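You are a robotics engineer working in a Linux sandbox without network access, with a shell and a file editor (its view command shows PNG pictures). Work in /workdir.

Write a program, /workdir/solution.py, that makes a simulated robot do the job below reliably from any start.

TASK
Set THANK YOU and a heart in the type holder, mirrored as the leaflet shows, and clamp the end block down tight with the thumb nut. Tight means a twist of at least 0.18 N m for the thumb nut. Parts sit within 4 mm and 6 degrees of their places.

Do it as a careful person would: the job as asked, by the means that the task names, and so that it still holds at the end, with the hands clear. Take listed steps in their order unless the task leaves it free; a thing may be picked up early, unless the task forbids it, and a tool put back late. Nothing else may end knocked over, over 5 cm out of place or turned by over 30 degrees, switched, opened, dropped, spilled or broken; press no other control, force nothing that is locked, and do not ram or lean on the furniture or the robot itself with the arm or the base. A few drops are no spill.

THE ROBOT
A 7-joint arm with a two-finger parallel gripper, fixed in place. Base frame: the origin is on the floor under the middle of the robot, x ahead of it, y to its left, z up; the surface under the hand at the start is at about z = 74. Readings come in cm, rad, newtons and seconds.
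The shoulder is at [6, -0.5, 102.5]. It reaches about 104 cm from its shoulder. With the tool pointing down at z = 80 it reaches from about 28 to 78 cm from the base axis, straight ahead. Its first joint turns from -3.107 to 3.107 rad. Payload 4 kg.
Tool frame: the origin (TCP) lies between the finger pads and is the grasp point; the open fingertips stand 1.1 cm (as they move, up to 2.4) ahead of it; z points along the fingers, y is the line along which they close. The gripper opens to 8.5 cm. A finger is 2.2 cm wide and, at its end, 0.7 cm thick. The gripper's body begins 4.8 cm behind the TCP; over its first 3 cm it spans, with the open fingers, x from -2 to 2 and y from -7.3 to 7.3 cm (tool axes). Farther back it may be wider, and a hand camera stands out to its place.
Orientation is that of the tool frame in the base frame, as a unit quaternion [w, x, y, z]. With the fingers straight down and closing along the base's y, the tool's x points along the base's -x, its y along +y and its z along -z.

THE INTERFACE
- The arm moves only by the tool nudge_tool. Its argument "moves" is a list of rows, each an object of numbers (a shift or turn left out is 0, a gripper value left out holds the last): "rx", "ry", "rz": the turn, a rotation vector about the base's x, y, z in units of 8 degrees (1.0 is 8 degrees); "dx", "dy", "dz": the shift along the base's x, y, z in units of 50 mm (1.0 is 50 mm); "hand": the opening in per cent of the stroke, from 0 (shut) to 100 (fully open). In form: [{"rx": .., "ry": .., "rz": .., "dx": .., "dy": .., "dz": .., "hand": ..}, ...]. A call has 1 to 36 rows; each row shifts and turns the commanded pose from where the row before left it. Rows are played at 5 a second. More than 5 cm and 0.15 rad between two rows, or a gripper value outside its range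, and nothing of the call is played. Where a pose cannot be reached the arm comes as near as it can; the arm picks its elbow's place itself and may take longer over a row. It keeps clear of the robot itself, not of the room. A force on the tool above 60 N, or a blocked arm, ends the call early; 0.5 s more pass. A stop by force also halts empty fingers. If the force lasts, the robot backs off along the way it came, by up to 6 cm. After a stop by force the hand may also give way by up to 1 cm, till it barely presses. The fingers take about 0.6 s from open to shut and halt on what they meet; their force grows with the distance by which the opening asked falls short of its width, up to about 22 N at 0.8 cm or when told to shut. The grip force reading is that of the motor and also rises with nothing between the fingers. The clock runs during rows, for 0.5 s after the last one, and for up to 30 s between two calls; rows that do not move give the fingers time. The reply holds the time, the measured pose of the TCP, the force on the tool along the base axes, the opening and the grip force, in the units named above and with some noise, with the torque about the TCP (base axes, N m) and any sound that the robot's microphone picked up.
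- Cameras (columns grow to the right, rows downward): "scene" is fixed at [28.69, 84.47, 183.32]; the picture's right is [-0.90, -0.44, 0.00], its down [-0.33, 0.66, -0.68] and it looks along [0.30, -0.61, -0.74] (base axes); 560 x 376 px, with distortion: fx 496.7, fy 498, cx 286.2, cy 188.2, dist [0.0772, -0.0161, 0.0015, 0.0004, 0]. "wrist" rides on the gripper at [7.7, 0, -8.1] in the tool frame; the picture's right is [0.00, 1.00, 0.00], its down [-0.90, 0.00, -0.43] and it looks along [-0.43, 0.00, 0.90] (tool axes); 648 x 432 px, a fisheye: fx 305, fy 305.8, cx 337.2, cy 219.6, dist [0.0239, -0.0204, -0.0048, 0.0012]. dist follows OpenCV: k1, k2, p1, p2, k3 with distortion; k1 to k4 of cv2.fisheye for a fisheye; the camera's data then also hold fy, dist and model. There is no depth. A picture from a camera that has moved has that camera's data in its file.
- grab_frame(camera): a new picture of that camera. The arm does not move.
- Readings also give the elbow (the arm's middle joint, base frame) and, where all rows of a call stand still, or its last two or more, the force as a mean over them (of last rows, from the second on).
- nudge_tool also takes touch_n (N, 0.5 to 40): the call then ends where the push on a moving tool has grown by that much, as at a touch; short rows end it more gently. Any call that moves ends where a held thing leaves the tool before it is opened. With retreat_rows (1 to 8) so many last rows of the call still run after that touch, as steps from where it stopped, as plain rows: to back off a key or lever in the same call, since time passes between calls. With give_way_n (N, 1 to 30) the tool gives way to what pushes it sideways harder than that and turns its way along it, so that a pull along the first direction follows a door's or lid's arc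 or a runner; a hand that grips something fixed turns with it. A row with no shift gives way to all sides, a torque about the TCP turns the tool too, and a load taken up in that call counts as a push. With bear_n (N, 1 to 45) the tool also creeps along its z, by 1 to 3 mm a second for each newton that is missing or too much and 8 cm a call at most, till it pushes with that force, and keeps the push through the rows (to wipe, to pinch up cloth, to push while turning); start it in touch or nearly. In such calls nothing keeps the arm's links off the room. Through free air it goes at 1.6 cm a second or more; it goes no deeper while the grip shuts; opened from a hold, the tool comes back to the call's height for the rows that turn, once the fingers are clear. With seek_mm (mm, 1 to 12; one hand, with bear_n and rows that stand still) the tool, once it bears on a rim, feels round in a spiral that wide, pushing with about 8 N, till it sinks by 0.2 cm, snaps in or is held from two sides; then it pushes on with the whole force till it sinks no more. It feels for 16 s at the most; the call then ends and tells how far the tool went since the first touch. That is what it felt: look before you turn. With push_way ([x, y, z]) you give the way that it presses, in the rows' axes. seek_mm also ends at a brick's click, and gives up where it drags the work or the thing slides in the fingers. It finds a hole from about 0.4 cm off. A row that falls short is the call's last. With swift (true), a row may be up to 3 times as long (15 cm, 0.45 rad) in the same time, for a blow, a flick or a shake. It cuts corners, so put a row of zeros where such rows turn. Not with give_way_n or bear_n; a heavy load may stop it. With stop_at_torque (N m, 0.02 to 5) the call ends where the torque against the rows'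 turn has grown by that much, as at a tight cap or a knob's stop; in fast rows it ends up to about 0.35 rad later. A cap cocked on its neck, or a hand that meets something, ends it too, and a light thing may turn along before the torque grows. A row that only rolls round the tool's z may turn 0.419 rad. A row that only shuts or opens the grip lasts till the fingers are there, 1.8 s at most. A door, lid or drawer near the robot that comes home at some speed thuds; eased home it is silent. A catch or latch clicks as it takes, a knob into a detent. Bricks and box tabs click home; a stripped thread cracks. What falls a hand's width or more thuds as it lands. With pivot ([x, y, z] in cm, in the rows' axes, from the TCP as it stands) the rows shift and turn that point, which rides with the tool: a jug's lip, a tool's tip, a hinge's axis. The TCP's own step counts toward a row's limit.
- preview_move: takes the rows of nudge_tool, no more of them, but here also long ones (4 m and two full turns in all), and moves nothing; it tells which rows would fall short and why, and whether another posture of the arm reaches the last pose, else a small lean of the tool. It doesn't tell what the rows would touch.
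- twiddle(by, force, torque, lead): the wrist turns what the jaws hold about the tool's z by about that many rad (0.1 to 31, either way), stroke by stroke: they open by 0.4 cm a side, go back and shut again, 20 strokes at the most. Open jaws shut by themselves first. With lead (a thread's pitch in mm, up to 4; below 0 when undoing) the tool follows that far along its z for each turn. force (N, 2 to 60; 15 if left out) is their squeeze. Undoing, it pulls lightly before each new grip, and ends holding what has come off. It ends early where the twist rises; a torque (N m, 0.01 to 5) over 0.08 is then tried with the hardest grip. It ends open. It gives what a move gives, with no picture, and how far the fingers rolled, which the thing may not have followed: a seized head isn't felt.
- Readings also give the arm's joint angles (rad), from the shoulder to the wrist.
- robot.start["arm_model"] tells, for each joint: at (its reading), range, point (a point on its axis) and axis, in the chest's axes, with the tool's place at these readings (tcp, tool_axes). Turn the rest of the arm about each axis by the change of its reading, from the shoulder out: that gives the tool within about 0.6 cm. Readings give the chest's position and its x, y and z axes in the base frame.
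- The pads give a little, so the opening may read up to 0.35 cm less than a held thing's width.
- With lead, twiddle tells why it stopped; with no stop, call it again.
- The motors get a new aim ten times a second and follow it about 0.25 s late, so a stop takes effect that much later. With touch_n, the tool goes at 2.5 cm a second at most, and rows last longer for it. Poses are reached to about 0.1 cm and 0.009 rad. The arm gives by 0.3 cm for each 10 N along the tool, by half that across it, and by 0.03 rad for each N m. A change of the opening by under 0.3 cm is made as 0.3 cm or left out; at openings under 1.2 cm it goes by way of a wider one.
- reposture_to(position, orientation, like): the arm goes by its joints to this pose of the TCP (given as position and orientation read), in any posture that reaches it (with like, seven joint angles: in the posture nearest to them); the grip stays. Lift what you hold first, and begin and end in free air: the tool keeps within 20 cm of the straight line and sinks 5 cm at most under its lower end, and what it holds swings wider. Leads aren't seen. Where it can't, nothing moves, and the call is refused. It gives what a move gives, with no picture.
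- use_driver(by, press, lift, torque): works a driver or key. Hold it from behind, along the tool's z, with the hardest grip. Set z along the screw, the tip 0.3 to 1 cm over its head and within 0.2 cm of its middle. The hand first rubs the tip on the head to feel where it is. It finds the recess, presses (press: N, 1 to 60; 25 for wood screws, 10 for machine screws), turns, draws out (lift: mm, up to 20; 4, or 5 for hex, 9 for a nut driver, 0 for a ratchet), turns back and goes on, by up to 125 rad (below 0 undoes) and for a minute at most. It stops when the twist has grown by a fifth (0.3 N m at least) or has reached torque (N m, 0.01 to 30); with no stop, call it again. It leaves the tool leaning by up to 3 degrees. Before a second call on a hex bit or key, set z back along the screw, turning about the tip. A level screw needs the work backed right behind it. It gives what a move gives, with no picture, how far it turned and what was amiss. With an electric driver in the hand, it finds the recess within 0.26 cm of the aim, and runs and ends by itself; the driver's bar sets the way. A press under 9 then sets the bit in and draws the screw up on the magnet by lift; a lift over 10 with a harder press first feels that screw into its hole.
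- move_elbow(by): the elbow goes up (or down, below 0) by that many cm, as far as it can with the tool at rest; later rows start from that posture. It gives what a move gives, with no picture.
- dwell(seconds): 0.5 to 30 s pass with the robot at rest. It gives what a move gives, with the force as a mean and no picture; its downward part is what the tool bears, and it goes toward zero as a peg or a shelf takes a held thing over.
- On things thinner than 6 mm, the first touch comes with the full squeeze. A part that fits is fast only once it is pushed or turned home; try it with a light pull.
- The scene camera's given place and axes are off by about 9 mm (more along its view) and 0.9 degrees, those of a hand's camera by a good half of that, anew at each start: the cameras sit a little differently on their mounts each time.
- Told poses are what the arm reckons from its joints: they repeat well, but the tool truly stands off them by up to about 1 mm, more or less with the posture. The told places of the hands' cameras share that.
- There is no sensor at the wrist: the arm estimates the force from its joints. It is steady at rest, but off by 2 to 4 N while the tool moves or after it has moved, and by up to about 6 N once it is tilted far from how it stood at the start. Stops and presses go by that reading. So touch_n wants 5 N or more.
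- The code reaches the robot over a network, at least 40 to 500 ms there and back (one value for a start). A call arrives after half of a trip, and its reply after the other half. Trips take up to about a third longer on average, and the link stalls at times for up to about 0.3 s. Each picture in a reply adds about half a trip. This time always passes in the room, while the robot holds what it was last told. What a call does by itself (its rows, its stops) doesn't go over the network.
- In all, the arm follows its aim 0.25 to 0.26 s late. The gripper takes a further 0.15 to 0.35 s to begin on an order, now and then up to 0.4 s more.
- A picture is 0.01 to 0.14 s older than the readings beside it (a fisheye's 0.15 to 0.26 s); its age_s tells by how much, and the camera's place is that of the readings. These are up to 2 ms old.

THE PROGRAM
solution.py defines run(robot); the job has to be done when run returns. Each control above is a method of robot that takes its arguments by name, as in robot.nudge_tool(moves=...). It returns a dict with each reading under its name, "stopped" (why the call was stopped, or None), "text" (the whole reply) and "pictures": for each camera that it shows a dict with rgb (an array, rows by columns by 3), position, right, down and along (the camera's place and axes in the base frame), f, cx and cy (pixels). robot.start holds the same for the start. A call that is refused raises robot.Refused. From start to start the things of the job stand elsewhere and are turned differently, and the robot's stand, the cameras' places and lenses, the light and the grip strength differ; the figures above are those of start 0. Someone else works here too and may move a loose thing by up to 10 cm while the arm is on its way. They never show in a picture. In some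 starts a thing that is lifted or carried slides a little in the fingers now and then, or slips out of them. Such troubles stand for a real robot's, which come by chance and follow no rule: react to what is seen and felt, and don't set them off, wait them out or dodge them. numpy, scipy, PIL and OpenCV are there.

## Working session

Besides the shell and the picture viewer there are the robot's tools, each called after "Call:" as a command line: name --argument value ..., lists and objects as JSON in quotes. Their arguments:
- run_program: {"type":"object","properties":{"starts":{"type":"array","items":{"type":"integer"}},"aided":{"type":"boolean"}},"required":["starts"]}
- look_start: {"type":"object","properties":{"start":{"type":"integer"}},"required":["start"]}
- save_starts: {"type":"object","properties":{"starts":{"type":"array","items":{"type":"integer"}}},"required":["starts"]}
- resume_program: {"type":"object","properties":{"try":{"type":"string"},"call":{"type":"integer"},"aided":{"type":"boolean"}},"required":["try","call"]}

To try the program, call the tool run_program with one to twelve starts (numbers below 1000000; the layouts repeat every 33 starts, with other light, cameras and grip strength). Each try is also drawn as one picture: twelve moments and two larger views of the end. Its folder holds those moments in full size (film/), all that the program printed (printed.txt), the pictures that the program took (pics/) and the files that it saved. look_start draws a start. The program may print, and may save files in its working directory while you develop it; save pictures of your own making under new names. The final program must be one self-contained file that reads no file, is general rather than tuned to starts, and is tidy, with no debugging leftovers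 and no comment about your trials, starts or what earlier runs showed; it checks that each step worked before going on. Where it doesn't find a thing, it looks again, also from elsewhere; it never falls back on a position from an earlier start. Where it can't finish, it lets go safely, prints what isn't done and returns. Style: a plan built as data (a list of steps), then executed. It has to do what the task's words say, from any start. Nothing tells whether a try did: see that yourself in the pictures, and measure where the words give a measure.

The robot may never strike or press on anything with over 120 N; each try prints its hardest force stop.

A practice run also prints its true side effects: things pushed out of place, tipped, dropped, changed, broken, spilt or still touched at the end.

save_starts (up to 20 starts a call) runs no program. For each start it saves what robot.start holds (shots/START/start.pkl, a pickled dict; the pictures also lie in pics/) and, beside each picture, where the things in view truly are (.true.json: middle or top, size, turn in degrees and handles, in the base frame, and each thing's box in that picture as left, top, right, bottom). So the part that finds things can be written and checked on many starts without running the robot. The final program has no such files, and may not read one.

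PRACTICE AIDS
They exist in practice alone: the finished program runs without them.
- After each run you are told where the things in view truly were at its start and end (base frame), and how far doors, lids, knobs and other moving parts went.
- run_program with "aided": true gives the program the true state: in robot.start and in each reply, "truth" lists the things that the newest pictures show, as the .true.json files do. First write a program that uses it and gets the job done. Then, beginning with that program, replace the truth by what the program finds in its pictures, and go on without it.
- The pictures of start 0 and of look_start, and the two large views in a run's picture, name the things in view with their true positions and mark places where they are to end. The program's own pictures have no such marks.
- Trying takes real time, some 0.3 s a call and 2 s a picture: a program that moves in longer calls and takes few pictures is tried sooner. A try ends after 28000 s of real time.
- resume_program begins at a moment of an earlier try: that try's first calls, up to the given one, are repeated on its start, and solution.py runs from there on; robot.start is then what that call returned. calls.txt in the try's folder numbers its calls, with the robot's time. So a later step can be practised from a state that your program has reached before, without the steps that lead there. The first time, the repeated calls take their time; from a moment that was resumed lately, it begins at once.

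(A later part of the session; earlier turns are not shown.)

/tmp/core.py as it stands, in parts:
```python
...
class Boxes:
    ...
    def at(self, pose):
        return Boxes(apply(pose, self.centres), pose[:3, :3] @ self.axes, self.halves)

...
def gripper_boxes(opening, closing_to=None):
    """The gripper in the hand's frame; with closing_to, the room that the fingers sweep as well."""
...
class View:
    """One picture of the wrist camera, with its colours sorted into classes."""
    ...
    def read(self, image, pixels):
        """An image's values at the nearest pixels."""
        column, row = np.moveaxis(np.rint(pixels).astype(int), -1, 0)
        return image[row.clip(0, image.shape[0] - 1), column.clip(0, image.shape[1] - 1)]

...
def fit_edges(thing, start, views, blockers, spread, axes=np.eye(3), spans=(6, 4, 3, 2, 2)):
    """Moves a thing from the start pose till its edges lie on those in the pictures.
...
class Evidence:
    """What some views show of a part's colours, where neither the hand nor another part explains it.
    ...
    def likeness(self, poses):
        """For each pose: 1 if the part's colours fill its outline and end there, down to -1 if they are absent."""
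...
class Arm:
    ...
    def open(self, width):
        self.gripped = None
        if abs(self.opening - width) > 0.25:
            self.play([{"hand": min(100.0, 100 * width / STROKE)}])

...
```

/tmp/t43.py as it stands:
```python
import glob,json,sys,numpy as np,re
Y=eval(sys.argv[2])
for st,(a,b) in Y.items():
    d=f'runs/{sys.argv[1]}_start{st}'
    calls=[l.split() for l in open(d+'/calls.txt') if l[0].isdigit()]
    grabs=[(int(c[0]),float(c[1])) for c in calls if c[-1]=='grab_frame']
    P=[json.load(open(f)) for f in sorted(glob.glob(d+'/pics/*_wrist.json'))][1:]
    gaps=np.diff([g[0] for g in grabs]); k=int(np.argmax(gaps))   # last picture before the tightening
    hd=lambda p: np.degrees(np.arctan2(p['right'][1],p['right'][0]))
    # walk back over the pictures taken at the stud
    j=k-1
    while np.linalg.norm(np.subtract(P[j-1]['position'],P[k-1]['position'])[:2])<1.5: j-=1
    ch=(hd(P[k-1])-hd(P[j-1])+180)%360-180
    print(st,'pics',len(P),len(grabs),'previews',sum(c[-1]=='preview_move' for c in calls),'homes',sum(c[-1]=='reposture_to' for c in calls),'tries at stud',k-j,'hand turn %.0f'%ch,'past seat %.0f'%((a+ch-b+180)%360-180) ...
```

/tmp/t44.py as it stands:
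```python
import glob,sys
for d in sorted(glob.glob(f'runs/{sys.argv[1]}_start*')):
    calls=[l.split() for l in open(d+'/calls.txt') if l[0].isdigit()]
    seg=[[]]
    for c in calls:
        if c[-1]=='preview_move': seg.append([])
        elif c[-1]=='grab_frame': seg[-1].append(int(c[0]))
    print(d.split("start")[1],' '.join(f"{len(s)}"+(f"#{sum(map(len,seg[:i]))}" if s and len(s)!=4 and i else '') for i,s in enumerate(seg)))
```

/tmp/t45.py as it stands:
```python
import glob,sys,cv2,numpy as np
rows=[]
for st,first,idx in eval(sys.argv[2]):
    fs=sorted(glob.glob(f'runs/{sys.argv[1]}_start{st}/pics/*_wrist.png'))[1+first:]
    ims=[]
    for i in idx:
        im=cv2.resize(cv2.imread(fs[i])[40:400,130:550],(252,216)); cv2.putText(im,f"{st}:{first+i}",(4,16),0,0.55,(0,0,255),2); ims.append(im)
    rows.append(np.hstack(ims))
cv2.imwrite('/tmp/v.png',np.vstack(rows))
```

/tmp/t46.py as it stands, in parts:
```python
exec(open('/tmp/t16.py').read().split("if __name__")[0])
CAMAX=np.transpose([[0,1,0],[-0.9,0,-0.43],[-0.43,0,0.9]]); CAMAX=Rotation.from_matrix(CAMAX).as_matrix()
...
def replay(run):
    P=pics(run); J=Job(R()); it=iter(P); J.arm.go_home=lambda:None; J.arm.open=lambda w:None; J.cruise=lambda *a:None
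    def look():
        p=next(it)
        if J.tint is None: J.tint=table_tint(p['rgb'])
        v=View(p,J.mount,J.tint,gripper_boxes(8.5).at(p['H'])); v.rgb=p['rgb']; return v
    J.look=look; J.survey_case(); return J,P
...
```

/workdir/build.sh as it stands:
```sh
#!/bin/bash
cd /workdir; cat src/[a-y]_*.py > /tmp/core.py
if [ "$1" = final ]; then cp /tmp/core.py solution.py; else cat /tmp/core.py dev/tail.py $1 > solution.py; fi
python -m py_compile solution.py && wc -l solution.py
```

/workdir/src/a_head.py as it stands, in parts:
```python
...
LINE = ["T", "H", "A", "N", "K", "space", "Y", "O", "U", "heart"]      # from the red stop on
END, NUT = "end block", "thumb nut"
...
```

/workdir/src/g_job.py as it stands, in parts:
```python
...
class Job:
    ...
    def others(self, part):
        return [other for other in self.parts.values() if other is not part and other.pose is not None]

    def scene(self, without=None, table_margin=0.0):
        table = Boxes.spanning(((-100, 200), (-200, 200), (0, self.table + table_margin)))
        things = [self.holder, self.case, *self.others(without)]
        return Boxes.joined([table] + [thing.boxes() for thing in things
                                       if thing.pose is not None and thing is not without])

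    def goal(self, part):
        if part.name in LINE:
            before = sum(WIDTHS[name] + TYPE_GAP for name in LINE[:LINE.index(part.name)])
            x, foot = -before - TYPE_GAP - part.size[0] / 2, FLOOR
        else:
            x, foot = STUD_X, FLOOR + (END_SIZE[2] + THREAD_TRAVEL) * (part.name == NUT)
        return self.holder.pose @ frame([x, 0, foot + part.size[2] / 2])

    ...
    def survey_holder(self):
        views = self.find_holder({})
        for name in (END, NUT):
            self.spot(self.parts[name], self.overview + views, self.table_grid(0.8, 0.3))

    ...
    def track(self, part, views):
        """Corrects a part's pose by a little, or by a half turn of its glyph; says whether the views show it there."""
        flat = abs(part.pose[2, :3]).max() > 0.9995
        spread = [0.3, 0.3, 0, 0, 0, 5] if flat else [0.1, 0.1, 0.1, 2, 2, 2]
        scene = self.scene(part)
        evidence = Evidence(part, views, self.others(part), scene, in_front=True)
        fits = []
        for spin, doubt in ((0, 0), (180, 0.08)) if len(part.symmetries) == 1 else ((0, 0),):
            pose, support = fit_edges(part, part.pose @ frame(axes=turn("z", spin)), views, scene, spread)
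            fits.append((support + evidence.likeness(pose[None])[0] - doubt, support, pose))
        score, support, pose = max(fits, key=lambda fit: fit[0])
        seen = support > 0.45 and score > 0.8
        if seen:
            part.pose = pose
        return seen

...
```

```bash
cd /workdir && python - <<'EOF'
p='src/g_job.py'; s=open(p).read()
a='''        seen = support > 0.45 and score > 0.8
'''
assert s.count(a)==1
s=s.replace(a,'''        by_edges = part.name == END and support > 0.78      # a sheen on its top can hide its colour
        seen = by_edges or (support > 0.45 and score > 0.8)
''')
open(p,'w').write(s)
EOF
cat > /tmp/t51.py <<'EOF'
exec(open('/tmp/t46.py').read().rsplit('if __name__',1)[0])
J,P=replay('023_start160'); J.survey_holder(); part=J.parts['space']
for n in LINE[:6]: J.parts[n].pose=J.goal(J.parts[n])
mk=lambda p,w=8.5: View(p,J.mount,J.tint,gripper_boxes(w).at(p['H']))
for V in [[mk(P[41],3.6)]]+[[mk(p)] for p in P[42:47]]+[[mk(p) for p in P[42:47]]]:
    sc=J.scene(part); q,s=fit_edges(part,part.pose,V,sc,[0.3,0.3,0,0,0,5]); print('%.2f/%.2f'%(s,Evidence(part,V,J.others(part),sc,True).likeness(q[None])[0]),end=' ')
EOF
python /tmp/t51.py; python /tmp/t45.py 023 "[(160,38,(2,3,4,6,8))]"
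```

```text
0.94/0.98 0.67/0.82 0.77/0.52 0.00/0.00 0.00/0.00 0.00/0.00 0.73/0.40 
```

View /tmp/v.png

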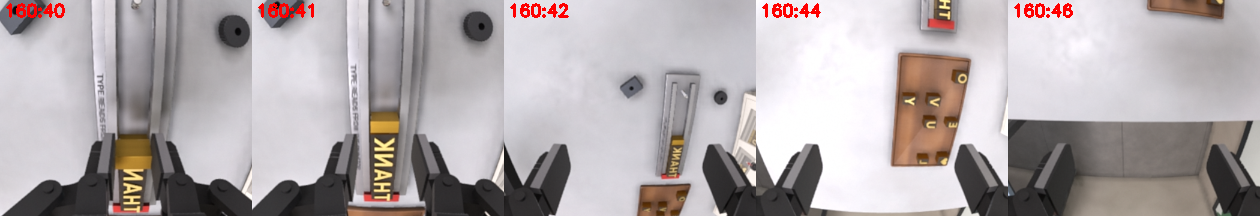

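```bash
cd /workdir && cp solution.py /tmp/final_023.py && ./build.sh final && awk 'length>120' solution.py; diff /tmp/final_023.py solution.py
```

```text
1500 solution.py
1240c1240,1241
<         seen = support > 0.45 and score > 0.8
---
>         by_edges = part.name == END and support > 0.78      # a sheen on its top can hide its colour
>         seen = by_edges or (support > 0.45 and score > 0.8)
```

Call:
run_program --starts '[165,193,2024,8675,13579,24680,60606,123456,555001,864209]'

```text
start 165: the program ran to its end; ended at 860 s after 403 calls; force stops 0; side effects: none; picture: runs/024_start165/film.png
truly, at the start (base frame, cm): letter t block middle [73.1, -18.8, 75.7], turned -68.0 degrees; letter h block middle [63.0, -18.0, 75.7], turned -68.0 degrees; letter a block middle [63.7, -7.7, 75.7], turned -68.0 degrees; letter n block middle [59.5, -9.4, 75.7], turned -68.0 degrees; letter k block middle [69.6, -10.3, 75.7], turned -68.0 degrees; blank space block middle [69.0, -20.5, 75.4], turned -68.0 degrees; letter y block middle [61.3, -13.7, 75.7], turned -68.0 degrees; letter o block middle [67.9, -6.0, 75.7], turned -68.0 degrees; letter u block middle [67.2, -16.2, 75.7], turned -68.0 degrees; heart type block middle [74.9, -23.0, 75.7], turned -68.0 degrees; end block middle [76.4, 26.7, 74.8], turned 111.0 degrees; thumb nut middle [73.7, 37.9, 74.8], turned 2.0 degrees; type holder middle [68.0, 17.2, 76.0], turned -90.0 degrees
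truly, at the end (base frame, cm): letter t block middle [68.0, 7.7, 76.4], turned -90.0 degrees; letter h block middle [67.9, 9.4, 76.4], turned -90.0 degrees; letter a block middle [68.0, 11.3, 76.4], turned -90.0 degrees; letter n block middle [68.0, 13.2, 76.4], turned -90.0 degrees; letter k block middle [68.0, 14.9, 76.4], turned -90.0 degrees; blank space block middle [68.0, 16.3, 76.1], turned -90.0 degrees; letter y block middle [67.9, 17.7, 76.4], turned -90.0 degrees; letter o block middle [68.0, 19.5, 76.4], turned -90.0 degrees; letter u block middle [67.9, 21.4, 76.4], turned -90.0 degrees; heart type block middle [67.9, 23.5, 76.4], turned -90.0 degrees; end block middle [67.9, 26.4, 76.0], turned 90.0 degrees; thumb nut middle [67.9, 26.4, 77.6], turned -9.0 degrees; type holder middle [67.9, 17.2, 76.0], turned -90.0 degrees; leaflet middle [94.6, 25.7, 87.3], turned -94.0 degrees; letter v block middle [65.4, -12.0, 75.7], turned -68.0 degrees; letter e block middle [71.4, -14.5, 75.7], turned -68.0 degrees
The thumb nut took a twist of 0.36 N m.
The line is set and the thumb nut is tight.

start 193: the program ran to its end; ended at 738 s after 394 calls; force stops 0; side effects: none; picture: runs/024_start193/film.png
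truly, at the start (base frame, cm): letter t block middle [67.1, -6.4, 75.7], turned -91.0 degrees; letter h block middle [58.2, -1.6, 75.7], turned -91.0 degrees; letter a block middle [63.0, 7.5, 75.7], turned -91.0 degrees; letter n block middle [58.5, 7.6, 75.7], turned -91.0 degrees; letter k block middle [67.3, 2.8, 75.7], turned -91.0 degrees; blank space block middle [62.6, -6.3, 75.4], turned -91.0 degrees; letter y block middle [58.3, 3.0, 75.7], turned -91.0 degrees; letter o block middle [67.5, 7.4, 75.7], turned -91.0 degrees; letter u block middle [62.7, -1.7, 75.7], turned -91.0 degrees; heart type block middle [67.0, -11.0, 75.7], turned -91.0 degrees; end block middle [53.8, 36.9, 74.8], turned 37.0 degrees; thumb nut middle [71.2, 35.2, 74.8], turned -146.0 degrees; letter l block middle [62.5, -10.9, 75.7], turned -91.0 degrees
truly, at the end (base frame, cm): letter t block middle [63.0, 17.7, 76.4], turned -90.0 degrees; letter h block middle [63.0, 19.4, 76.4], turned -90.0 degrees; letter a block middle [63.0, 21.3, 76.4], turned -90.0 degrees; letter n block middle [63.0, 23.2, 76.4], turned -90.0 degrees; letter k block middle [63.0, 24.9, 76.4], turned -90.0 degrees; blank space block middle [62.9, 26.3, 76.1], turned -90.0 degrees; letter y block middle [63.0, 27.7, 76.4], turned -90.0 degrees; letter o block middle [63.0, 29.5, 76.4], turned -90.0 degrees; letter u block middle [63.0, 31.4, 76.4], turned -90.0 degrees; heart type block middle [62.9, 33.4, 76.4], turned -90.0 degrees; end block middle [63.0, 36.4, 76.0], turned 90.0 degrees; thumb nut middle [63.0, 36.4, 77.6], turned -176.0 degrees; type holder middle [63.0, 27.2, 76.0], turned -90.0 degrees; leaflet middle [88.9, 16.4, 87.3], turned -84.0 degrees; letter v block middle [62.8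, 2.9, 75.7], turned -91.0 degrees; letter e block middle [67.2, -1.8, 75.7], turned -91.0 degrees
The thumb nut took a twist of 0.37 N m.
The line is set and the thumb nut is tight.

start 2024: the program ran to its end; ended at 813 s after 392 calls; force stops 0; side effects: none; picture: runs/024_start2024/film.png
truly, at the start (base frame, cm): letter t block middle [71.2, -15.9, 75.7], turned -122.0 degrees; letter h block middle [66.0, -7.2, 75.7], turned -122.0 degrees; letter a block middle [74.8, -1.9, 75.7], turned -122.0 degrees; letter n block middle [71.0, 0.5, 75.7], turned -122.0 degrees; letter k block middle [76.1, -8.2, 75.7], turned -122.0 degrees; blank space block middle [67.4, -13.5, 75.4], turned -122.0 degrees; letter y block middle [68.5, -3.3, 75.7], turned -122.0 degrees; letter o block middle [78.6, -4.3, 75.7], turned -122.0 degrees; letter u block middle [69.8, -9.6, 75.7], turned -122.0 degrees; heart type block middle [68.7, -19.8, 75.7], turned -122.0 degrees; end block middle [76.6, 44.1, 74.8], turned -158.0 degrees; thumb nut middle [80.8, 36.0, 74.8], turned -17.0 degrees; letter l block middle [64.9, -17.4, 75.7], turned -122.0 degrees; type case middle [69.8, -9.6, 74.4], turned -122.0 degrees; letter v block middle [72.3, -5.7, 75.7], turned -122.0 degrees; letter e block middle [73.6, -12.0, 75.7], turned -122.0 degrees
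truly, at the end (base frame, cm): letter t block middle [68.0, 12.7, 76.4], turned -90.0 degrees; letter h block middle [68.0, 14.4, 76.4], turned -90.0 degrees; letter a block middle [68.0, 16.3, 76.4], turned -90.0 degrees; letter n block middle [68.0, 18.2, 76.4], turned -90.0 degrees; letter k block middle [68.0, 19.9, 76.4], turned -90.0 degrees; blank space block middle [68.0, 21.3, 76.1], turned -90.0 degrees; letter y block middle [68.0, 22.7, 76.4], turned -90.0 degrees; letter o block middle [68.0, 24.5, 76.4], turned -90.0 degrees; letter u block middle [68.0, 26.4, 76.4], turned -90.0 degrees; heart type block middle [68.0, 28.4, 76.4], turned -90.0 degrees; end block middle [68.0, 31.4, 76.0], turned -89.0 degrees; thumb nut middle [67.9, 31.4, 77.6], turned -11.0 degrees; type holder middle [68.0, 22.2, 76.0], turned -90.0 degrees; leaflet middle [97.5, 19.0, 87.3], turned -93.0 degrees; letter v block middle [72.3, -5.7, 75.7], turned -122.0 degrees; type case middle [69.8, -9.6, 74.4], turned -122.0 degrees
The thumb nut took a twist of 0.38 N m.
The line is set and the thumb nut is tight.

start 8675: the program ran to its end; ended at 841 s after 355 calls; force stops 0; side effects: none; picture: runs/024_start8675/film.png
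truly, at the start (base frame, cm): letter t block middle [57.5, -9.8, 75.7], turned -107.0 degrees; letter h block middle [50.3, -2.8, 75.7], turned -107.0 degrees; letter a block middle [57.3, 4.7, 75.7], turned -107.0 degrees; letter n block middle [53.0, 6.0, 75.7], turned -107.0 degrees; letter k block middle [60.2, -1.0, 75.7], turned -107.0 degrees; blank space block middle [53.2, -8.5, 75.4], turned -107.0 degrees; letter y block middle [51.6, 1.6, 75.7], turned -107.0 degrees; letter o block middle [61.6, 3.4, 75.7], turned -107.0 degrees; letter u block middle [54.6, -4.1, 75.7], turned -107.0 degrees; heart type block middle [56.2, -14.2, 75.7], turned -107.0 degrees; end block middle [54.3, 32.6, 74.8], turned -176.0 degrees; thumb nut middle [71.3, 19.4, 74.8], turned -15.0 degrees; letter l block middle [51.9, -12.9, 75.7], turned -107.0 degrees; type case middle [54.6, -4.1, 74.4], turned -107.0 degrees; letter e block middle [58.9, -5.4, 75.7], turned -107.0 degrees; letter v block middle [55.9, 0.3, 75.7], turned -107.0 degrees
truly, at the end (base frame, cm): letter t block middle [63.0, 17.7, 76.4], turned -90.0 degrees; letter h block middle [63.0, 19.4, 76.4], turned -90.0 degrees; letter a block middle [63.0, 21.2, 76.4], turned -90.0 degrees; letter n block middle [63.0, 23.1, 76.4], turned -90.0 degrees; letter k block middle [63.0, 24.9, 76.4], turned -90.0 degrees; blank space block middle [63.0, 26.3, 76.1], turned -90.0 degrees; letter y block middle [63.0, 27.6, 76.4], turned -90.0 degrees; letter o block middle [63.0, 29.5, 76.4], turned -90.0 degrees; letter u block middle [63.0, 31.5, 76.4], turned -90.0 degrees; heart type block middle [63.0, 33.5, 76.4], turned -90.0 degrees; end block middle [63.0, 36.4, 76.0], turned -90.0 degrees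; thumb nut middle [63.0, 36.4, 77.6], turned -34.0 degrees; type holder middle [63.0, 27.2, 76.0], turned -90.0 degrees; leaflet middle [89.1, 16.6, 87.3], turned -97.0 degrees; letter v block middle [55.9, 0.3, 75.7], turned -107.0 degrees; type case middle [54.6, -4.1, 74.4], turned -107.0 degrees
The thumb nut took a twist of 0.35 N m.
The line is set and the thumb nut is tight.

start 13579: the program ran to its end; ended at 651 s after 359 calls; force stops 0; side effects: none; picture: runs/024_start13579/film.png
truly, at the start (base frame, cm): letter t block middle [69.0, -16.9, 75.7], turned -102.0 degrees; letter h block middle [61.1, -10.6, 75.7], turned -102.0 degrees; letter a block middle [67.4, -2.5, 75.7], turned -102.0 degrees; letter n block middle [63.0, -1.6, 75.7], turned -102.0 degrees; letter k block middle [70.8, -7.9, 75.7], turned -102.0 degrees; blank space block middle [64.6, -16.0, 75.4], turned -102.0 degrees; letter y block middle [62.0, -6.1, 75.7], turned -102.0 degrees; letter o block middle [71.8, -3.4, 75.7], turned -102.0 degrees; letter u block middle [65.5, -11.5, 75.7], turned -102.0 degrees; heart type block middle [68.0, -21.4, 75.7], turned -102.0 degrees; end block middle [70.4, 34.9, 74.8], turned 6.0 degrees; thumb nut middle [54.1, 26.1, 74.8], turned -108.0 degrees; letter l block middle [63.6, -20.5, 75.7], turned -102.0 degrees; type case middle [65.5, -11.5, 74.4], turned -102.0 degrees; letter e block middle [69.9, -12.4, 75.7], turned -102.0 degrees; letter v block middle [66.4, -7.0, 75.7], turned -102.0 degrees
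truly, at the end (base frame, cm): letter t block middle [63.0, 7.7, 76.4], turned -90.0 degrees; letter h block middle [63.0, 9.4, 76.4], turned -90.0 degrees; letter a block middle [63.0, 11.3, 76.4], turned -90.0 degrees; letter n block middle [63.0, 13.2, 76.4], turned -90.0 degrees; letter k block middle [63.0, 15.0, 76.4], turned -90.0 degrees; blank space block middle [63.0, 16.4, 76.1], turned -90.0 degrees; letter y block middle [63.0, 17.7, 76.4], turned -90.0 degrees; letter o block middle [63.0, 19.5, 76.4], turned -90.0 degrees; letter u block middle [63.0, 21.4, 76.4], turned -90.0 degrees; heart type block middle [63.0, 23.5, 76.4], turned -90.0 degrees; end block middle [63.0, 26.4, 76.0], turned 91.0 degrees; thumb nut middle [63.0, 26.4, 77.6], turned -133.0 degrees; type holder middle [63.0, 17.2, 76.0], turned -90.0 degrees; leaflet middle [90.4, 21.2, 87.3], turned -80.0 degrees; letter v block middle [66.4, -7.0, 75.7], turned -102.0 degrees; type case middle [65.5, -11.5, 74.4], turned -102.0 degrees
The thumb nut took a twist of 0.40 N m.
The line is set and the thumb nut is tight.

start 24680: the program ran to its end; ended at 656 s after 351 calls; force stops 0; side effects: none; picture: runs/024_start24680/film.png
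truly, at the start (base frame, cm): letter t block middle [57.5, -9.8, 75.7], turned -107.0 degrees; letter h block middle [50.3, -2.8, 75.7], turned -107.0 degrees; letter a block middle [57.3, 4.7, 75.7], turned -107.0 degrees; letter n block middle [53.0, 6.0, 75.7], turned -107.0 degrees; letter k block middle [60.2, -1.0, 75.7], turned -107.0 degrees; blank space block middle [53.2, -8.5, 75.4], turned -107.0 degrees; letter y block middle [51.6, 1.6, 75.7], turned -107.0 degrees; letter o block middle [61.6, 3.4, 75.7], turned -107.0 degrees; letter u block middle [54.6, -4.1, 75.7], turned -107.0 degrees; heart type block middle [56.2, -14.2, 75.7], turned -107.0 degrees; end block middle [54.3, 32.6, 74.8], turned -176.0 degrees; thumb nut middle [71.3, 19.4, 74.8], turned -15.0 degrees; letter l block middle [51.9, -12.9, 75.7], turned -107.0 degrees; letter e block middle [58.9, -5.4, 75.7], turned -107.0 degrees; letter v block middle [55.9, 0.3, 75.7], turned -107.0 degrees; type case middle [54.6, -4.1, 74.4], turned -107.0 degrees
truly, at the end (base frame, cm): letter t block middle [63.0, 17.7, 76.4], turned -90.0 degrees; letter h block middle [63.0, 19.4, 76.4], turned -90.0 degrees; letter a block middle [63.0, 21.2, 76.4], turned -90.0 degrees; letter n block middle [63.0, 23.1, 76.4], turned -90.0 degrees; letter k block middle [63.0, 24.9, 76.4], turned -90.0 degrees; blank space block middle [63.0, 26.3, 76.1], turned -90.0 degrees; letter y block middle [63.0, 27.6, 76.4], turned -90.0 degrees; letter o block middle [63.0, 29.5, 76.4], turned -90.0 degrees; letter u block middle [63.0, 31.3, 76.4], turned -90.0 degrees; heart type block middle [63.0, 33.4, 76.4], turned -90.0 degrees; end block middle [62.9, 36.5, 76.0], turned -90.0 degrees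; thumb nut middle [63.0, 36.4, 77.6], turned -34.0 degrees; type holder middle [63.0, 27.2, 76.0], turned -90.0 degrees; leaflet middle [89.1, 16.6, 87.3], turned -97.0 degrees; letter v block middle [55.9, 0.3, 75.7], turned -107.0 degrees; type case middle [54.6, -4.1, 74.4], turned -107.0 degrees
The thumb nut took a twist of 0.37 N m.
The line is set and the thumb nut is tight.

start 60606: the program ran to its end; ended at 862 s after 442 calls; force stops 0; side effects: none; picture: runs/024_start60606/film.png
truly, at the start (base frame, cm): letter t block middle [67.8, -21.9, 75.7], turned -122.0 degrees; letter h block middle [62.6, -13.2, 75.7], turned -122.0 degrees; letter a block middle [71.2, -7.7, 75.7], turned -122.0 degrees; letter n block middle [67.4, -5.4, 75.7], turned -122.0 degrees; letter k block middle [72.6, -14.0, 75.7], turned -122.0 degrees; blank space block middle [64.0, -19.5, 75.4], turned -122.0 degrees; letter y block middle [65.0, -9.3, 75.7], turned -122.0 degrees; letter o block middle [75.0, -10.1, 75.7], turned -122.0 degrees; letter u block middle [66.4, -15.6, 75.7], turned -122.0 degrees; heart type block middle [65.4, -25.8, 75.7], turned -122.0 degrees; end block middle [78.6, 34.4, 74.8], turned -21.0 degrees; thumb nut middle [63.7, 15.8, 74.8], turned 56.0 degrees; letter l block middle [61.6, -23.4, 75.7], turned -122.0 degrees
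truly, at the end (base frame, cm): letter t block middle [73.0, 7.7, 76.4], turned -90.0 degrees; letter h block middle [73.0, 9.4, 76.4], turned -90.0 degrees; letter a block middle [73.0, 11.2, 76.4], turned -90.0 degrees; letter n block middle [73.0, 13.1, 76.4], turned -90.0 degrees; letter k block middle [73.0, 14.9, 76.4], turned -90.0 degrees; blank space block middle [73.0, 16.3, 76.1], turned -90.0 degrees; letter y block middle [73.0, 17.6, 76.4], turned -90.0 degrees; letter o block middle [73.0, 19.5, 76.4], turned -90.0 degrees; letter u block middle [73.0, 21.4, 76.4], turned -90.0 degrees; heart type block middle [73.0, 23.5, 76.4], turned -89.0 degrees; end block middle [73.0, 26.4, 76.0], turned 90.0 degrees; thumb nut middle [73.0, 26.4, 77.6], turned 14.0 degrees; type holder middle [73.0, 17.2, 76.0], turned -90.0 degrees; leaflet middle [100.5, 17.1, 87.3], turned -87.0 degrees; letter v block middle [68.8, -11.7, 75.7], turned -122.0 degrees; type case middle [66.4, -15.6, 74.4], turned -122.0 degrees
The thumb nut took a twist of 0.35 N m.
The line is set and the thumb nut is tight.

start 123456: the program ran to its end; ended at 947 s after 599 calls; force stops 0; side effects: none; picture: runs/024_start123456/film.png
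truly, at the start (base frame, cm): letter t block middle [73.6, -6.1, 75.7], turned -94.0 degrees; letter h block middle [65.0, -0.9, 75.7], turned -94.0 degrees; letter a block middle [70.1, 8.0, 75.7], turned -94.0 degrees; letter n block middle [65.6, 8.3, 75.7], turned -94.0 degrees; letter k block middle [74.3, 3.1, 75.7], turned -94.0 degrees; blank space block middle [69.2, -5.8, 75.4], turned -94.0 degrees; letter y block middle [65.3, 3.7, 75.7], turned -94.0 degrees; letter o block middle [74.6, 7.7, 75.7], turned -94.0 degrees; letter u block middle [69.5, -1.2, 75.7], turned -94.0 degrees; heart type block middle [73.3, -10.7, 75.7], turned -94.0 degrees; end block middle [61.9, 37.5, 74.8], turned -99.0 degrees; thumb nut middle [80.4, 34.7, 74.8], turned -108.0 degrees; letter v block middle [69.8, 3.4, 75.7], turned -94.0 degrees
truly, at the end (base frame, cm): letter t block middle [73.0, 22.7, 76.4], turned -90.0 degrees; letter h block middle [73.0, 24.3, 76.4], turned -90.0 degrees; letter a block middle [73.0, 26.2, 76.4], turned -90.0 degrees; letter n block middle [73.0, 28.1, 76.4], turned -90.0 degrees; letter k block middle [73.0, 29.9, 76.4], turned -90.0 degrees; blank space block middle [73.0, 31.3, 76.1], turned -90.0 degrees; letter y block middle [73.0, 32.7, 76.4], turned -90.0 degrees; letter o block middle [73.0, 34.5, 76.4], turned -90.0 degrees; letter u block middle [73.0, 36.4, 76.4], turned -90.0 degrees; heart type block middle [73.0, 38.4, 76.4], turned -90.0 degrees; end block middle [73.0, 41.4, 76.0], turned -90.0 degrees; thumb nut middle [73.0, 41.4, 77.6], turned -105.0 degrees; type holder middle [73.0, 32.2, 76.0], turned -90.0 degrees; leaflet middle [96.0, 38.6, 87.3], turned -92.0 degrees; letter v block middle [69.8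, 3.4, 75.7], turned -94.0 degrees; letter e block middle [74.0, -1.5, 75.7], turned -94.0 degrees
The thumb nut took a twist of 0.41 N m.
The line is set and the thumb nut is tight.

start 555001: the program ran to its end; ended at 791 s after 454 calls; force stops 0; side effects: none; picture: runs/024_start555001/film.png
truly, at the start (base frame, cm): letter t block middle [70.5, -17.2, 75.7], turned -83.0 degrees; letter h block middle [61.0, -13.6, 75.7], turned -83.0 degrees; letter a block middle [64.4, -4.0, 75.7], turned -83.0 degrees; letter n block middle [60.0, -4.5, 75.7], turned -83.0 degrees; letter k block middle [69.4, -8.0, 75.7], turned -83.0 degrees; blank space block middle [66.0, -17.7, 75.4], turned -83.0 degrees; letter y block middle [60.5, -9.1, 75.7], turned -83.0 degrees; letter o block middle [68.9, -3.5, 75.7], turned -83.0 degrees; letter u block middle [65.5, -13.1, 75.7], turned -83.0 degrees; heart type block middle [71.0, -21.7, 75.7], turned -83.0 degrees; end block middle [54.9, 21.8, 74.8], turned 172.0 degrees; thumb nut middle [76.0, 18.4, 74.8], turned 66.0 degrees; type holder middle [68.0, 17.2, 76.0], turned -90.0 degrees; letter v block middle [65.0, -8.5, 75.7], turned -83.0 degrees
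truly, at the end (base frame, cm): letter t block middle [68.0, 7.7, 76.4], turned -90.0 degrees; letter h block middle [68.0, 9.3, 76.4], turned -90.0 degrees; letter a block middle [68.0, 11.2, 76.4], turned -90.0 degrees; letter n block middle [68.0, 13.1, 76.4], turned -90.0 degrees; letter k block middle [68.0, 14.9, 76.4], turned -90.0 degrees; blank space block middle [67.9, 16.3, 76.1], turned -90.0 degrees; letter y block middle [68.0, 17.6, 76.4], turned -90.0 degrees; letter o block middle [68.0, 19.5, 76.4], turned -90.0 degrees; letter u block middle [68.0, 21.4, 76.4], turned -90.0 degrees; heart type block middle [67.9, 23.4, 76.4], turned -90.0 degrees; end block middle [68.0, 26.4, 76.0], turned 90.0 degrees; thumb nut middle [68.0, 26.4, 77.6], turned 34.0 degrees; type holder middle [68.0, 17.2, 76.0], turned -90.0 degrees; leaflet middle [95.5, 5.8, 87.3], turned -80.0 degrees; letter v block middle [65.0, -8.5, 75.7], turned -83.0 degrees; letter e block middle [70.0, -12.6, 75.7], turned -83.0 degrees
The thumb nut took a twist of 0.44 N m.
The line is set and the thumb nut is tight.

start 864209: the program ran to its end; ended at 700 s after 355 calls; force stops 0; side effects: none; picture: runs/024_start864209/film.png
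truly, at the start (base frame, cm): letter t block middle [56.1, -16.8, 75.7], turned -102.0 degrees; letter h block middle [48.2, -10.5, 75.7], turned -102.0 degrees; letter a block middle [54.5, -2.4, 75.7], turned -102.0 degrees; letter n block middle [50.1, -1.5, 75.7], turned -102.0 degrees; letter k block middle [58.0, -7.8, 75.7], turned -102.0 degrees; blank space block middle [51.7, -15.9, 75.4], turned -102.0 degrees; letter y block middle [49.2, -6.0, 75.7], turned -102.0 degrees; letter o block middle [58.9, -3.3, 75.7], turned -102.0 degrees; letter u block middle [52.6, -11.4, 75.7], turned -102.0 degrees; heart type block middle [55.2, -21.3, 75.7], turned -102.0 degrees; end block middle [50.6, 17.0, 74.8], turned -62.0 degrees; thumb nut middle [51.0, 32.9, 74.8], turned 96.0 degrees; letter v block middle [53.6, -6.9, 75.7], turned -102.0 degrees; type holder middle [63.0, 17.2, 76.0], turned -90.0 degrees; type case middle [52.6, -11.4, 74.4], turned -102.0 degrees; letter e block middle [57.0, -12.3, 75.7], turned -102.0 degrees
truly, at the end (base frame, cm): letter t block middle [63.0, 7.7, 76.4], turned -90.0 degrees; letter h block middle [63.0, 9.3, 76.4], turned -90.0 degrees; letter a block middle [63.0, 11.2, 76.4], turned -90.0 degrees; letter n block middle [63.0, 13.1, 76.4], turned -90.0 degrees; letter k block middle [63.0, 14.9, 76.4], turned -90.0 degrees; blank space block middle [63.0, 16.3, 76.1], turned -90.0 degrees; letter y block middle [63.0, 17.6, 76.4], turned -90.0 degrees; letter o block middle [63.0, 19.5, 76.4], turned -90.0 degrees; letter u block middle [62.9, 21.3, 76.4], turned -90.0 degrees; heart type block middle [62.9, 23.3, 76.4], turned -90.0 degrees; end block middle [63.0, 26.4, 76.0], turned -90.0 degrees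; thumb nut middle [63.0, 26.4, 77.6], turned 68.0 degrees; type holder middle [63.0, 17.2, 76.0], turned -90.0 degrees; leaflet middle [90.7, 28.3, 87.3], turned -99.0 degrees; letter v block middle [53.6, -6.9, 75.7], turned -102.0 degrees; letter e block middle [57.0, -12.3, 75.7], turned -102.0 degrees
The thumb nut took a twist of 0.41 N m.
The line is set and the thumb nut is tight.
```

```bash
cd /workdir; python /tmp/t43.py 024 "{165:(2,-9),193:(-146,-176),2024:(-17,-11),8675:(-15,-34),13579:(-108,-133),24680:(-15,-34),60606:(56,14),123456:(-108,-105),555001:(66,34),864209:(96,68)}"; python /tmp/t44.py 024
```

```text
165 pics 76 76 previews 13 homes 1 tries at stud 1 hand turn 10 past seat 21 tighten 317 s
193 pics 83 83 previews 13 homes 1 tries at stud 1 hand turn -4 past seat 26 tighten 257 s
2024 pics 83 83 previews 13 homes 1 tries at stud 1 hand turn 27 past seat 21 tighten 271 s
8675 pics 72 72 previews 12 homes 1 tries at stud 1 hand turn 1 past seat 20 tighten 289 s
13579 pics 72 72 previews 12 homes 1 tries at stud 1 hand turn 3 past seat 28 tighten 234 s
24680 pics 72 72 previews 12 homes 1 tries at stud 1 hand turn 7 past seat 26 tighten 241 s
60606 pics 79 79 previews 13 homes 1 tries at stud 1 hand turn -12 past seat 30 tighten 339 s
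123456 pics 72 72 previews 12 homes 1 tries at stud 1 hand turn 22 past seat 19 tighten 506 s
555001 pics 72 72 previews 12 homes 1 tries at stud 1 hand turn -4 past seat 28 tighten 350 s
864209 pics 72 72 previews 12 homes 1 tries at stud 1 hand turn -3 past seat 25 tighten 246 s
123456 18 4 4 4 4 4 4 4 4 4 7#54 4 7#65
13579 18 4 4 4 4 4 4 4 4 4 7#54 4 7#65
165 18 4 4 4 4 4 4 4 4 4 7#54 4 4 7#69
193 18 4 4 4 4 4 4 4 4 4 7#54 11#61 4 7#76
2024 18 4 4 4 4 4 4 4 4 4 7#54 11#61 4 7#76
24680 18 4 4 4 4 4 4 4 4 4 7#54 4 7#65
555001 18 4 4 4 4 4 4 4 4 4 7#54 4 7#65
60606 18 4 4 4 4 4 4 7#42 4 4 4 7#61 4 7#72
864209 18 4 4 4 4 4 4 4 4 4 7#54 4 7#65
8675 18 4 4 4 4 4 4 4 4 4 7#54 4 7#65
```

```bash
cd /workdir; ls; wc -l solution.py; python -m pyflakes solution.py 2>&1 | head; grep -n -i -E "open\(|truth|debug|pickle|imwrite|\.save|start [0-9]|trial" solution.py | head -20; sed -n 1,60p solution.py
```

```text
__pycache__
build.sh
dev
pics
runs
shots
solution.py
src
start0
1500 solution.py
python3.13: No module named pyflakes
564:        """Improves the best poses by random trials of shrinking size; gives the best ones first."""
568:            trials = np.repeat(poses[:, None], 16, 1)
571:            trials[:, 1:, :3, :3] = spins @ poses[:, None, :3, :3]
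572:            trials[:, 1:, :3, 3] += self.random.normal(0, scale, (len(poses), 15, 3))
573:            trials = settle(trials.reshape(-1, 4, 4), level)
574:            poses = trials[self.likeness(trials).reshape(-1, 16).argmax(1) + 16 * np.arange(len(poses))]
797:    def open(self, width):
870:        self.arm.open(self.OPEN)
890:        self.arm.open(self.OPEN)
1091:        self.arm.open(STROKE)
1099:        self.arm.open(STROKE)
1125:        self.arm.open(STROKE)
1199:                self.arm.open(STROKE)
1351:        self.arm.open(transfer.width + FINGER_PLAY)
1409:        self.arm.open(width + FINGER_PLAY)
1444:        self.arm.open(self.arm.opening + 0.6 if self.arm.opening > 0.5 else 0)
1449:        self.arm.open(STROKE)
1463:        self.arm.open(Turner.OPEN)
"""Sets THANK YOU and a heart in the type holder and clamps the end block with the thumb nut.

All things are found with the wrist camera, by fitting their known shapes to its pictures.
Lengths are in cm and angles in degrees. A frame is a 4x4 matrix. A hand pose is the array
(x, y, z of the fingertips, yaw, roll, tilt); a tilt above 0 brings the camera on top.
"""
import heapq
import itertools
from dataclasses import dataclass

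import cv2
import numpy as np
from scipy.optimize import least_squares
from scipy.spatial.transform import Rotation

LINE = ["T", "H", "A", "N", "K", "space", "Y", "O", "U", "heart"]      # from the red stop on
END, NUT = "end block", "thumb nut"

PLAN = [
    ("find the type case and calibrate the camera", "survey_case", ()),
    ("find the type holder", "survey_holder", ()),
    *[(f"set the {name} block", "place", (name,)) for name in LINE],
    ("check the line of type", "check", (LINE,)),
    ("put the end block over the stud", "place", (END,)),
    ("put the thumb nut on the stud", "place", (NUT,)),
    ("tighten the thumb nut", "tighten", ()),
    ("check the finished holder", "check", (LINE + [END, NUT],)),
]

# The robot.
SHOULDER = np.array([6.0, -0.5, 102.5])
UPPER_ARM, FOREARM, WRIST_TO_TIP, TCP_TO_TIP = 42.1, 31.4, 33.35, 2.4
REACH, FULL_REACH = (33.0, 72.3), 73.0  # from shoulder to wrist: for work, and in passing
STROKE = 8.5
CAMERA = np.array([7.7, 0.0, -10.5])    # from the fingertips, in the tool's axes
TABLE_GUESS = 74.0

# The holder's frame lies on the table under the red stop's inner face; the stud is toward -x.
FLOOR, RAIL_TOP, STUD_X, STUD_TOP = 1.2, 2.0, -19.45, 4.0
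CASE_FLOOR = 0.5
WIDTHS = {"T": 1.5, "H": 1.8, "A": 2.0, "N": 1.8, "K": 1.7, "space": 1.1, "Y": 1.6, "O": 2.0,
          "U": 1.7, "heart": 2.2, "L": 1.2, "E": 1.3, "V": 1.9}
TYPE_DEPTH, TYPE_HEIGHT, RELIEF, SPACE_HEIGHT, TYPE_GAP = 2.4, 2.0, 0.3, 1.9, 0.012
GLYPH_RISE = TYPE_HEIGHT / 2 + RELIEF   # over the middle of a block's body
END_SIZE, NUT_RADIUS, NUT_HEIGHT = (3.4, 2.4, 1.6), 1.31, 1.6
END_BEVEL = 0.03                        # how far inside its faces the end block's edges show
BOSS_RADIUS, BOSS_HEIGHT = 0.73, 0.6    # the bright collar under the nut's black knob
HOLE_RADIUS = {END: 0.35, NUT: 0.3}
PITCH, THREAD_TRAVEL = 0.1, 0.6         # the travel is from where the nut meets the thread to its seat
TIGHT, TWIST_AIM = 0.18, 0.34           # N m


class Failed(Exception):
    """A step of the plan can't be finished."""


class Missed(Exception):
    """One attempt went wrong; it can be made again after a new look."""
```

```bash
cd /workdir; ls runs | tail -12; for d in runs/024*; do echo "== $d"; cat $d/printed.txt | head -30; done 2>/dev/null | head -150; cat /tmp/t45.py
```

```text
023_start90210
023_start918273
024_start123456
024_start13579
024_start165
024_start193
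024_start2024
024_start24680
024_start555001
024_start60606
024_start864209
024_start8675
== runs/024_start123456
The thumb nut took a twist of 0.41 N m.
The line is set and the thumb nut is tight.
== runs/024_start13579
The thumb nut took a twist of 0.40 N m.
The line is set and the thumb nut is tight.
== runs/024_start165
The thumb nut took a twist of 0.36 N m.
The line is set and the thumb nut is tight.
== runs/024_start193
The thumb nut took a twist of 0.37 N m.
The line is set and the thumb nut is tight.
== runs/024_start2024
The thumb nut took a twist of 0.38 N m.
The line is set and the thumb nut is tight.
== runs/024_start24680
The thumb nut took a twist of 0.37 N m.
The line is set and the thumb nut is tight.
== runs/024_start555001
The thumb nut took a twist of 0.44 N m.
The line is set and the thumb nut is tight.
== runs/024_start60606
The thumb nut took a twist of 0.35 N m.
The line is set and the thumb nut is tight.
== runs/024_start864209
The thumb nut took a twist of 0.41 N m.
The line is set and the thumb nut is tight.
== runs/024_start8675
The thumb nut took a twist of 0.35 N m.
The line is set and the thumb nut is tight.
import glob,sys,cv2,numpy as np
rows=[]
for st,first,idx in eval(sys.argv[2]):
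    fs=sorted(glob.glob(f'runs/{sys.argv[1]}_start{st}/pics/*_wrist.png'))[1+first:]
    ims=[]
    for i in idx:
        im=cv2.resize(cv2.imread(fs[i])[40:400,130:550],(252,216)); cv2.putText(im,f"{st}:{first+i}",(4,16),0,0.55,(0,0,255),2); ims.append(im)
    rows.append(np.hstack(ims))
cv2.imwrite('/tmp/v.png',np.vstack(rows))
```

```bash
cd /workdir; python /tmp/t45.py 024 "[(60606,42,(-4,0,1,3)),(193,61,(0,1,4,8)),(2024,61,(0,1,4,8)),(165,61,(0,1,4,5))]"; ls -la /tmp/v.png
```

```text
-rw-r--r-- 1 agent agent 1198681 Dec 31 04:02 /tmp/v.png
```

View /tmp/v.png

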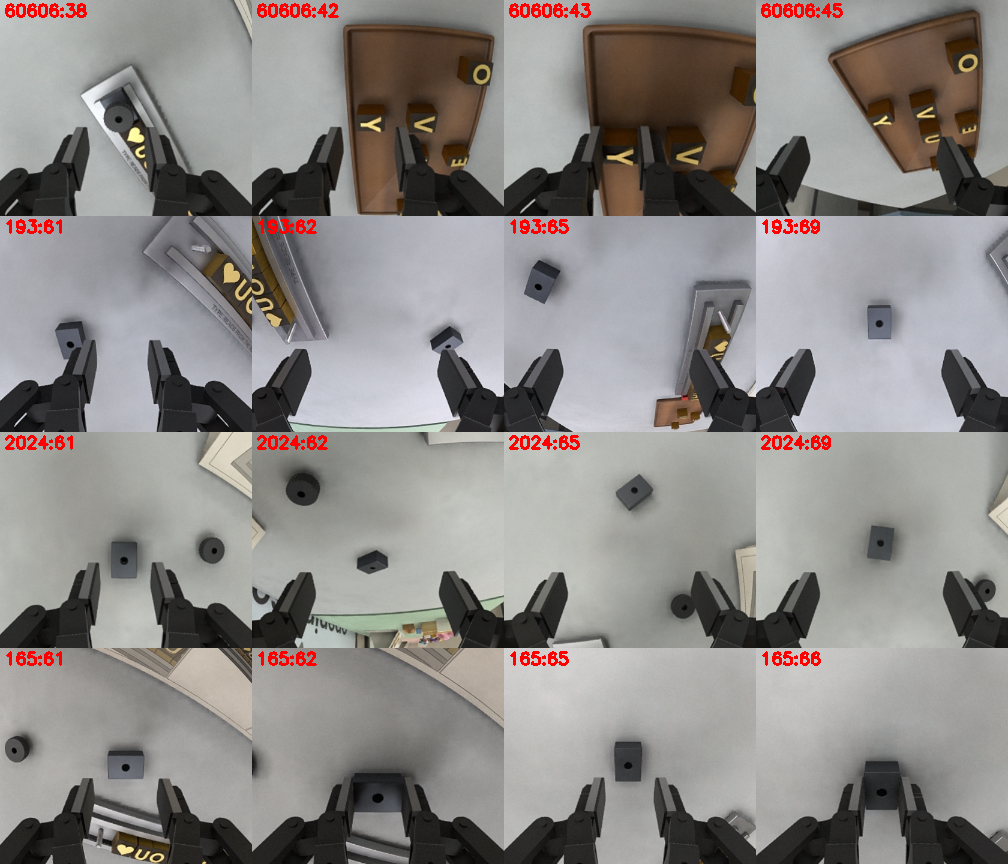

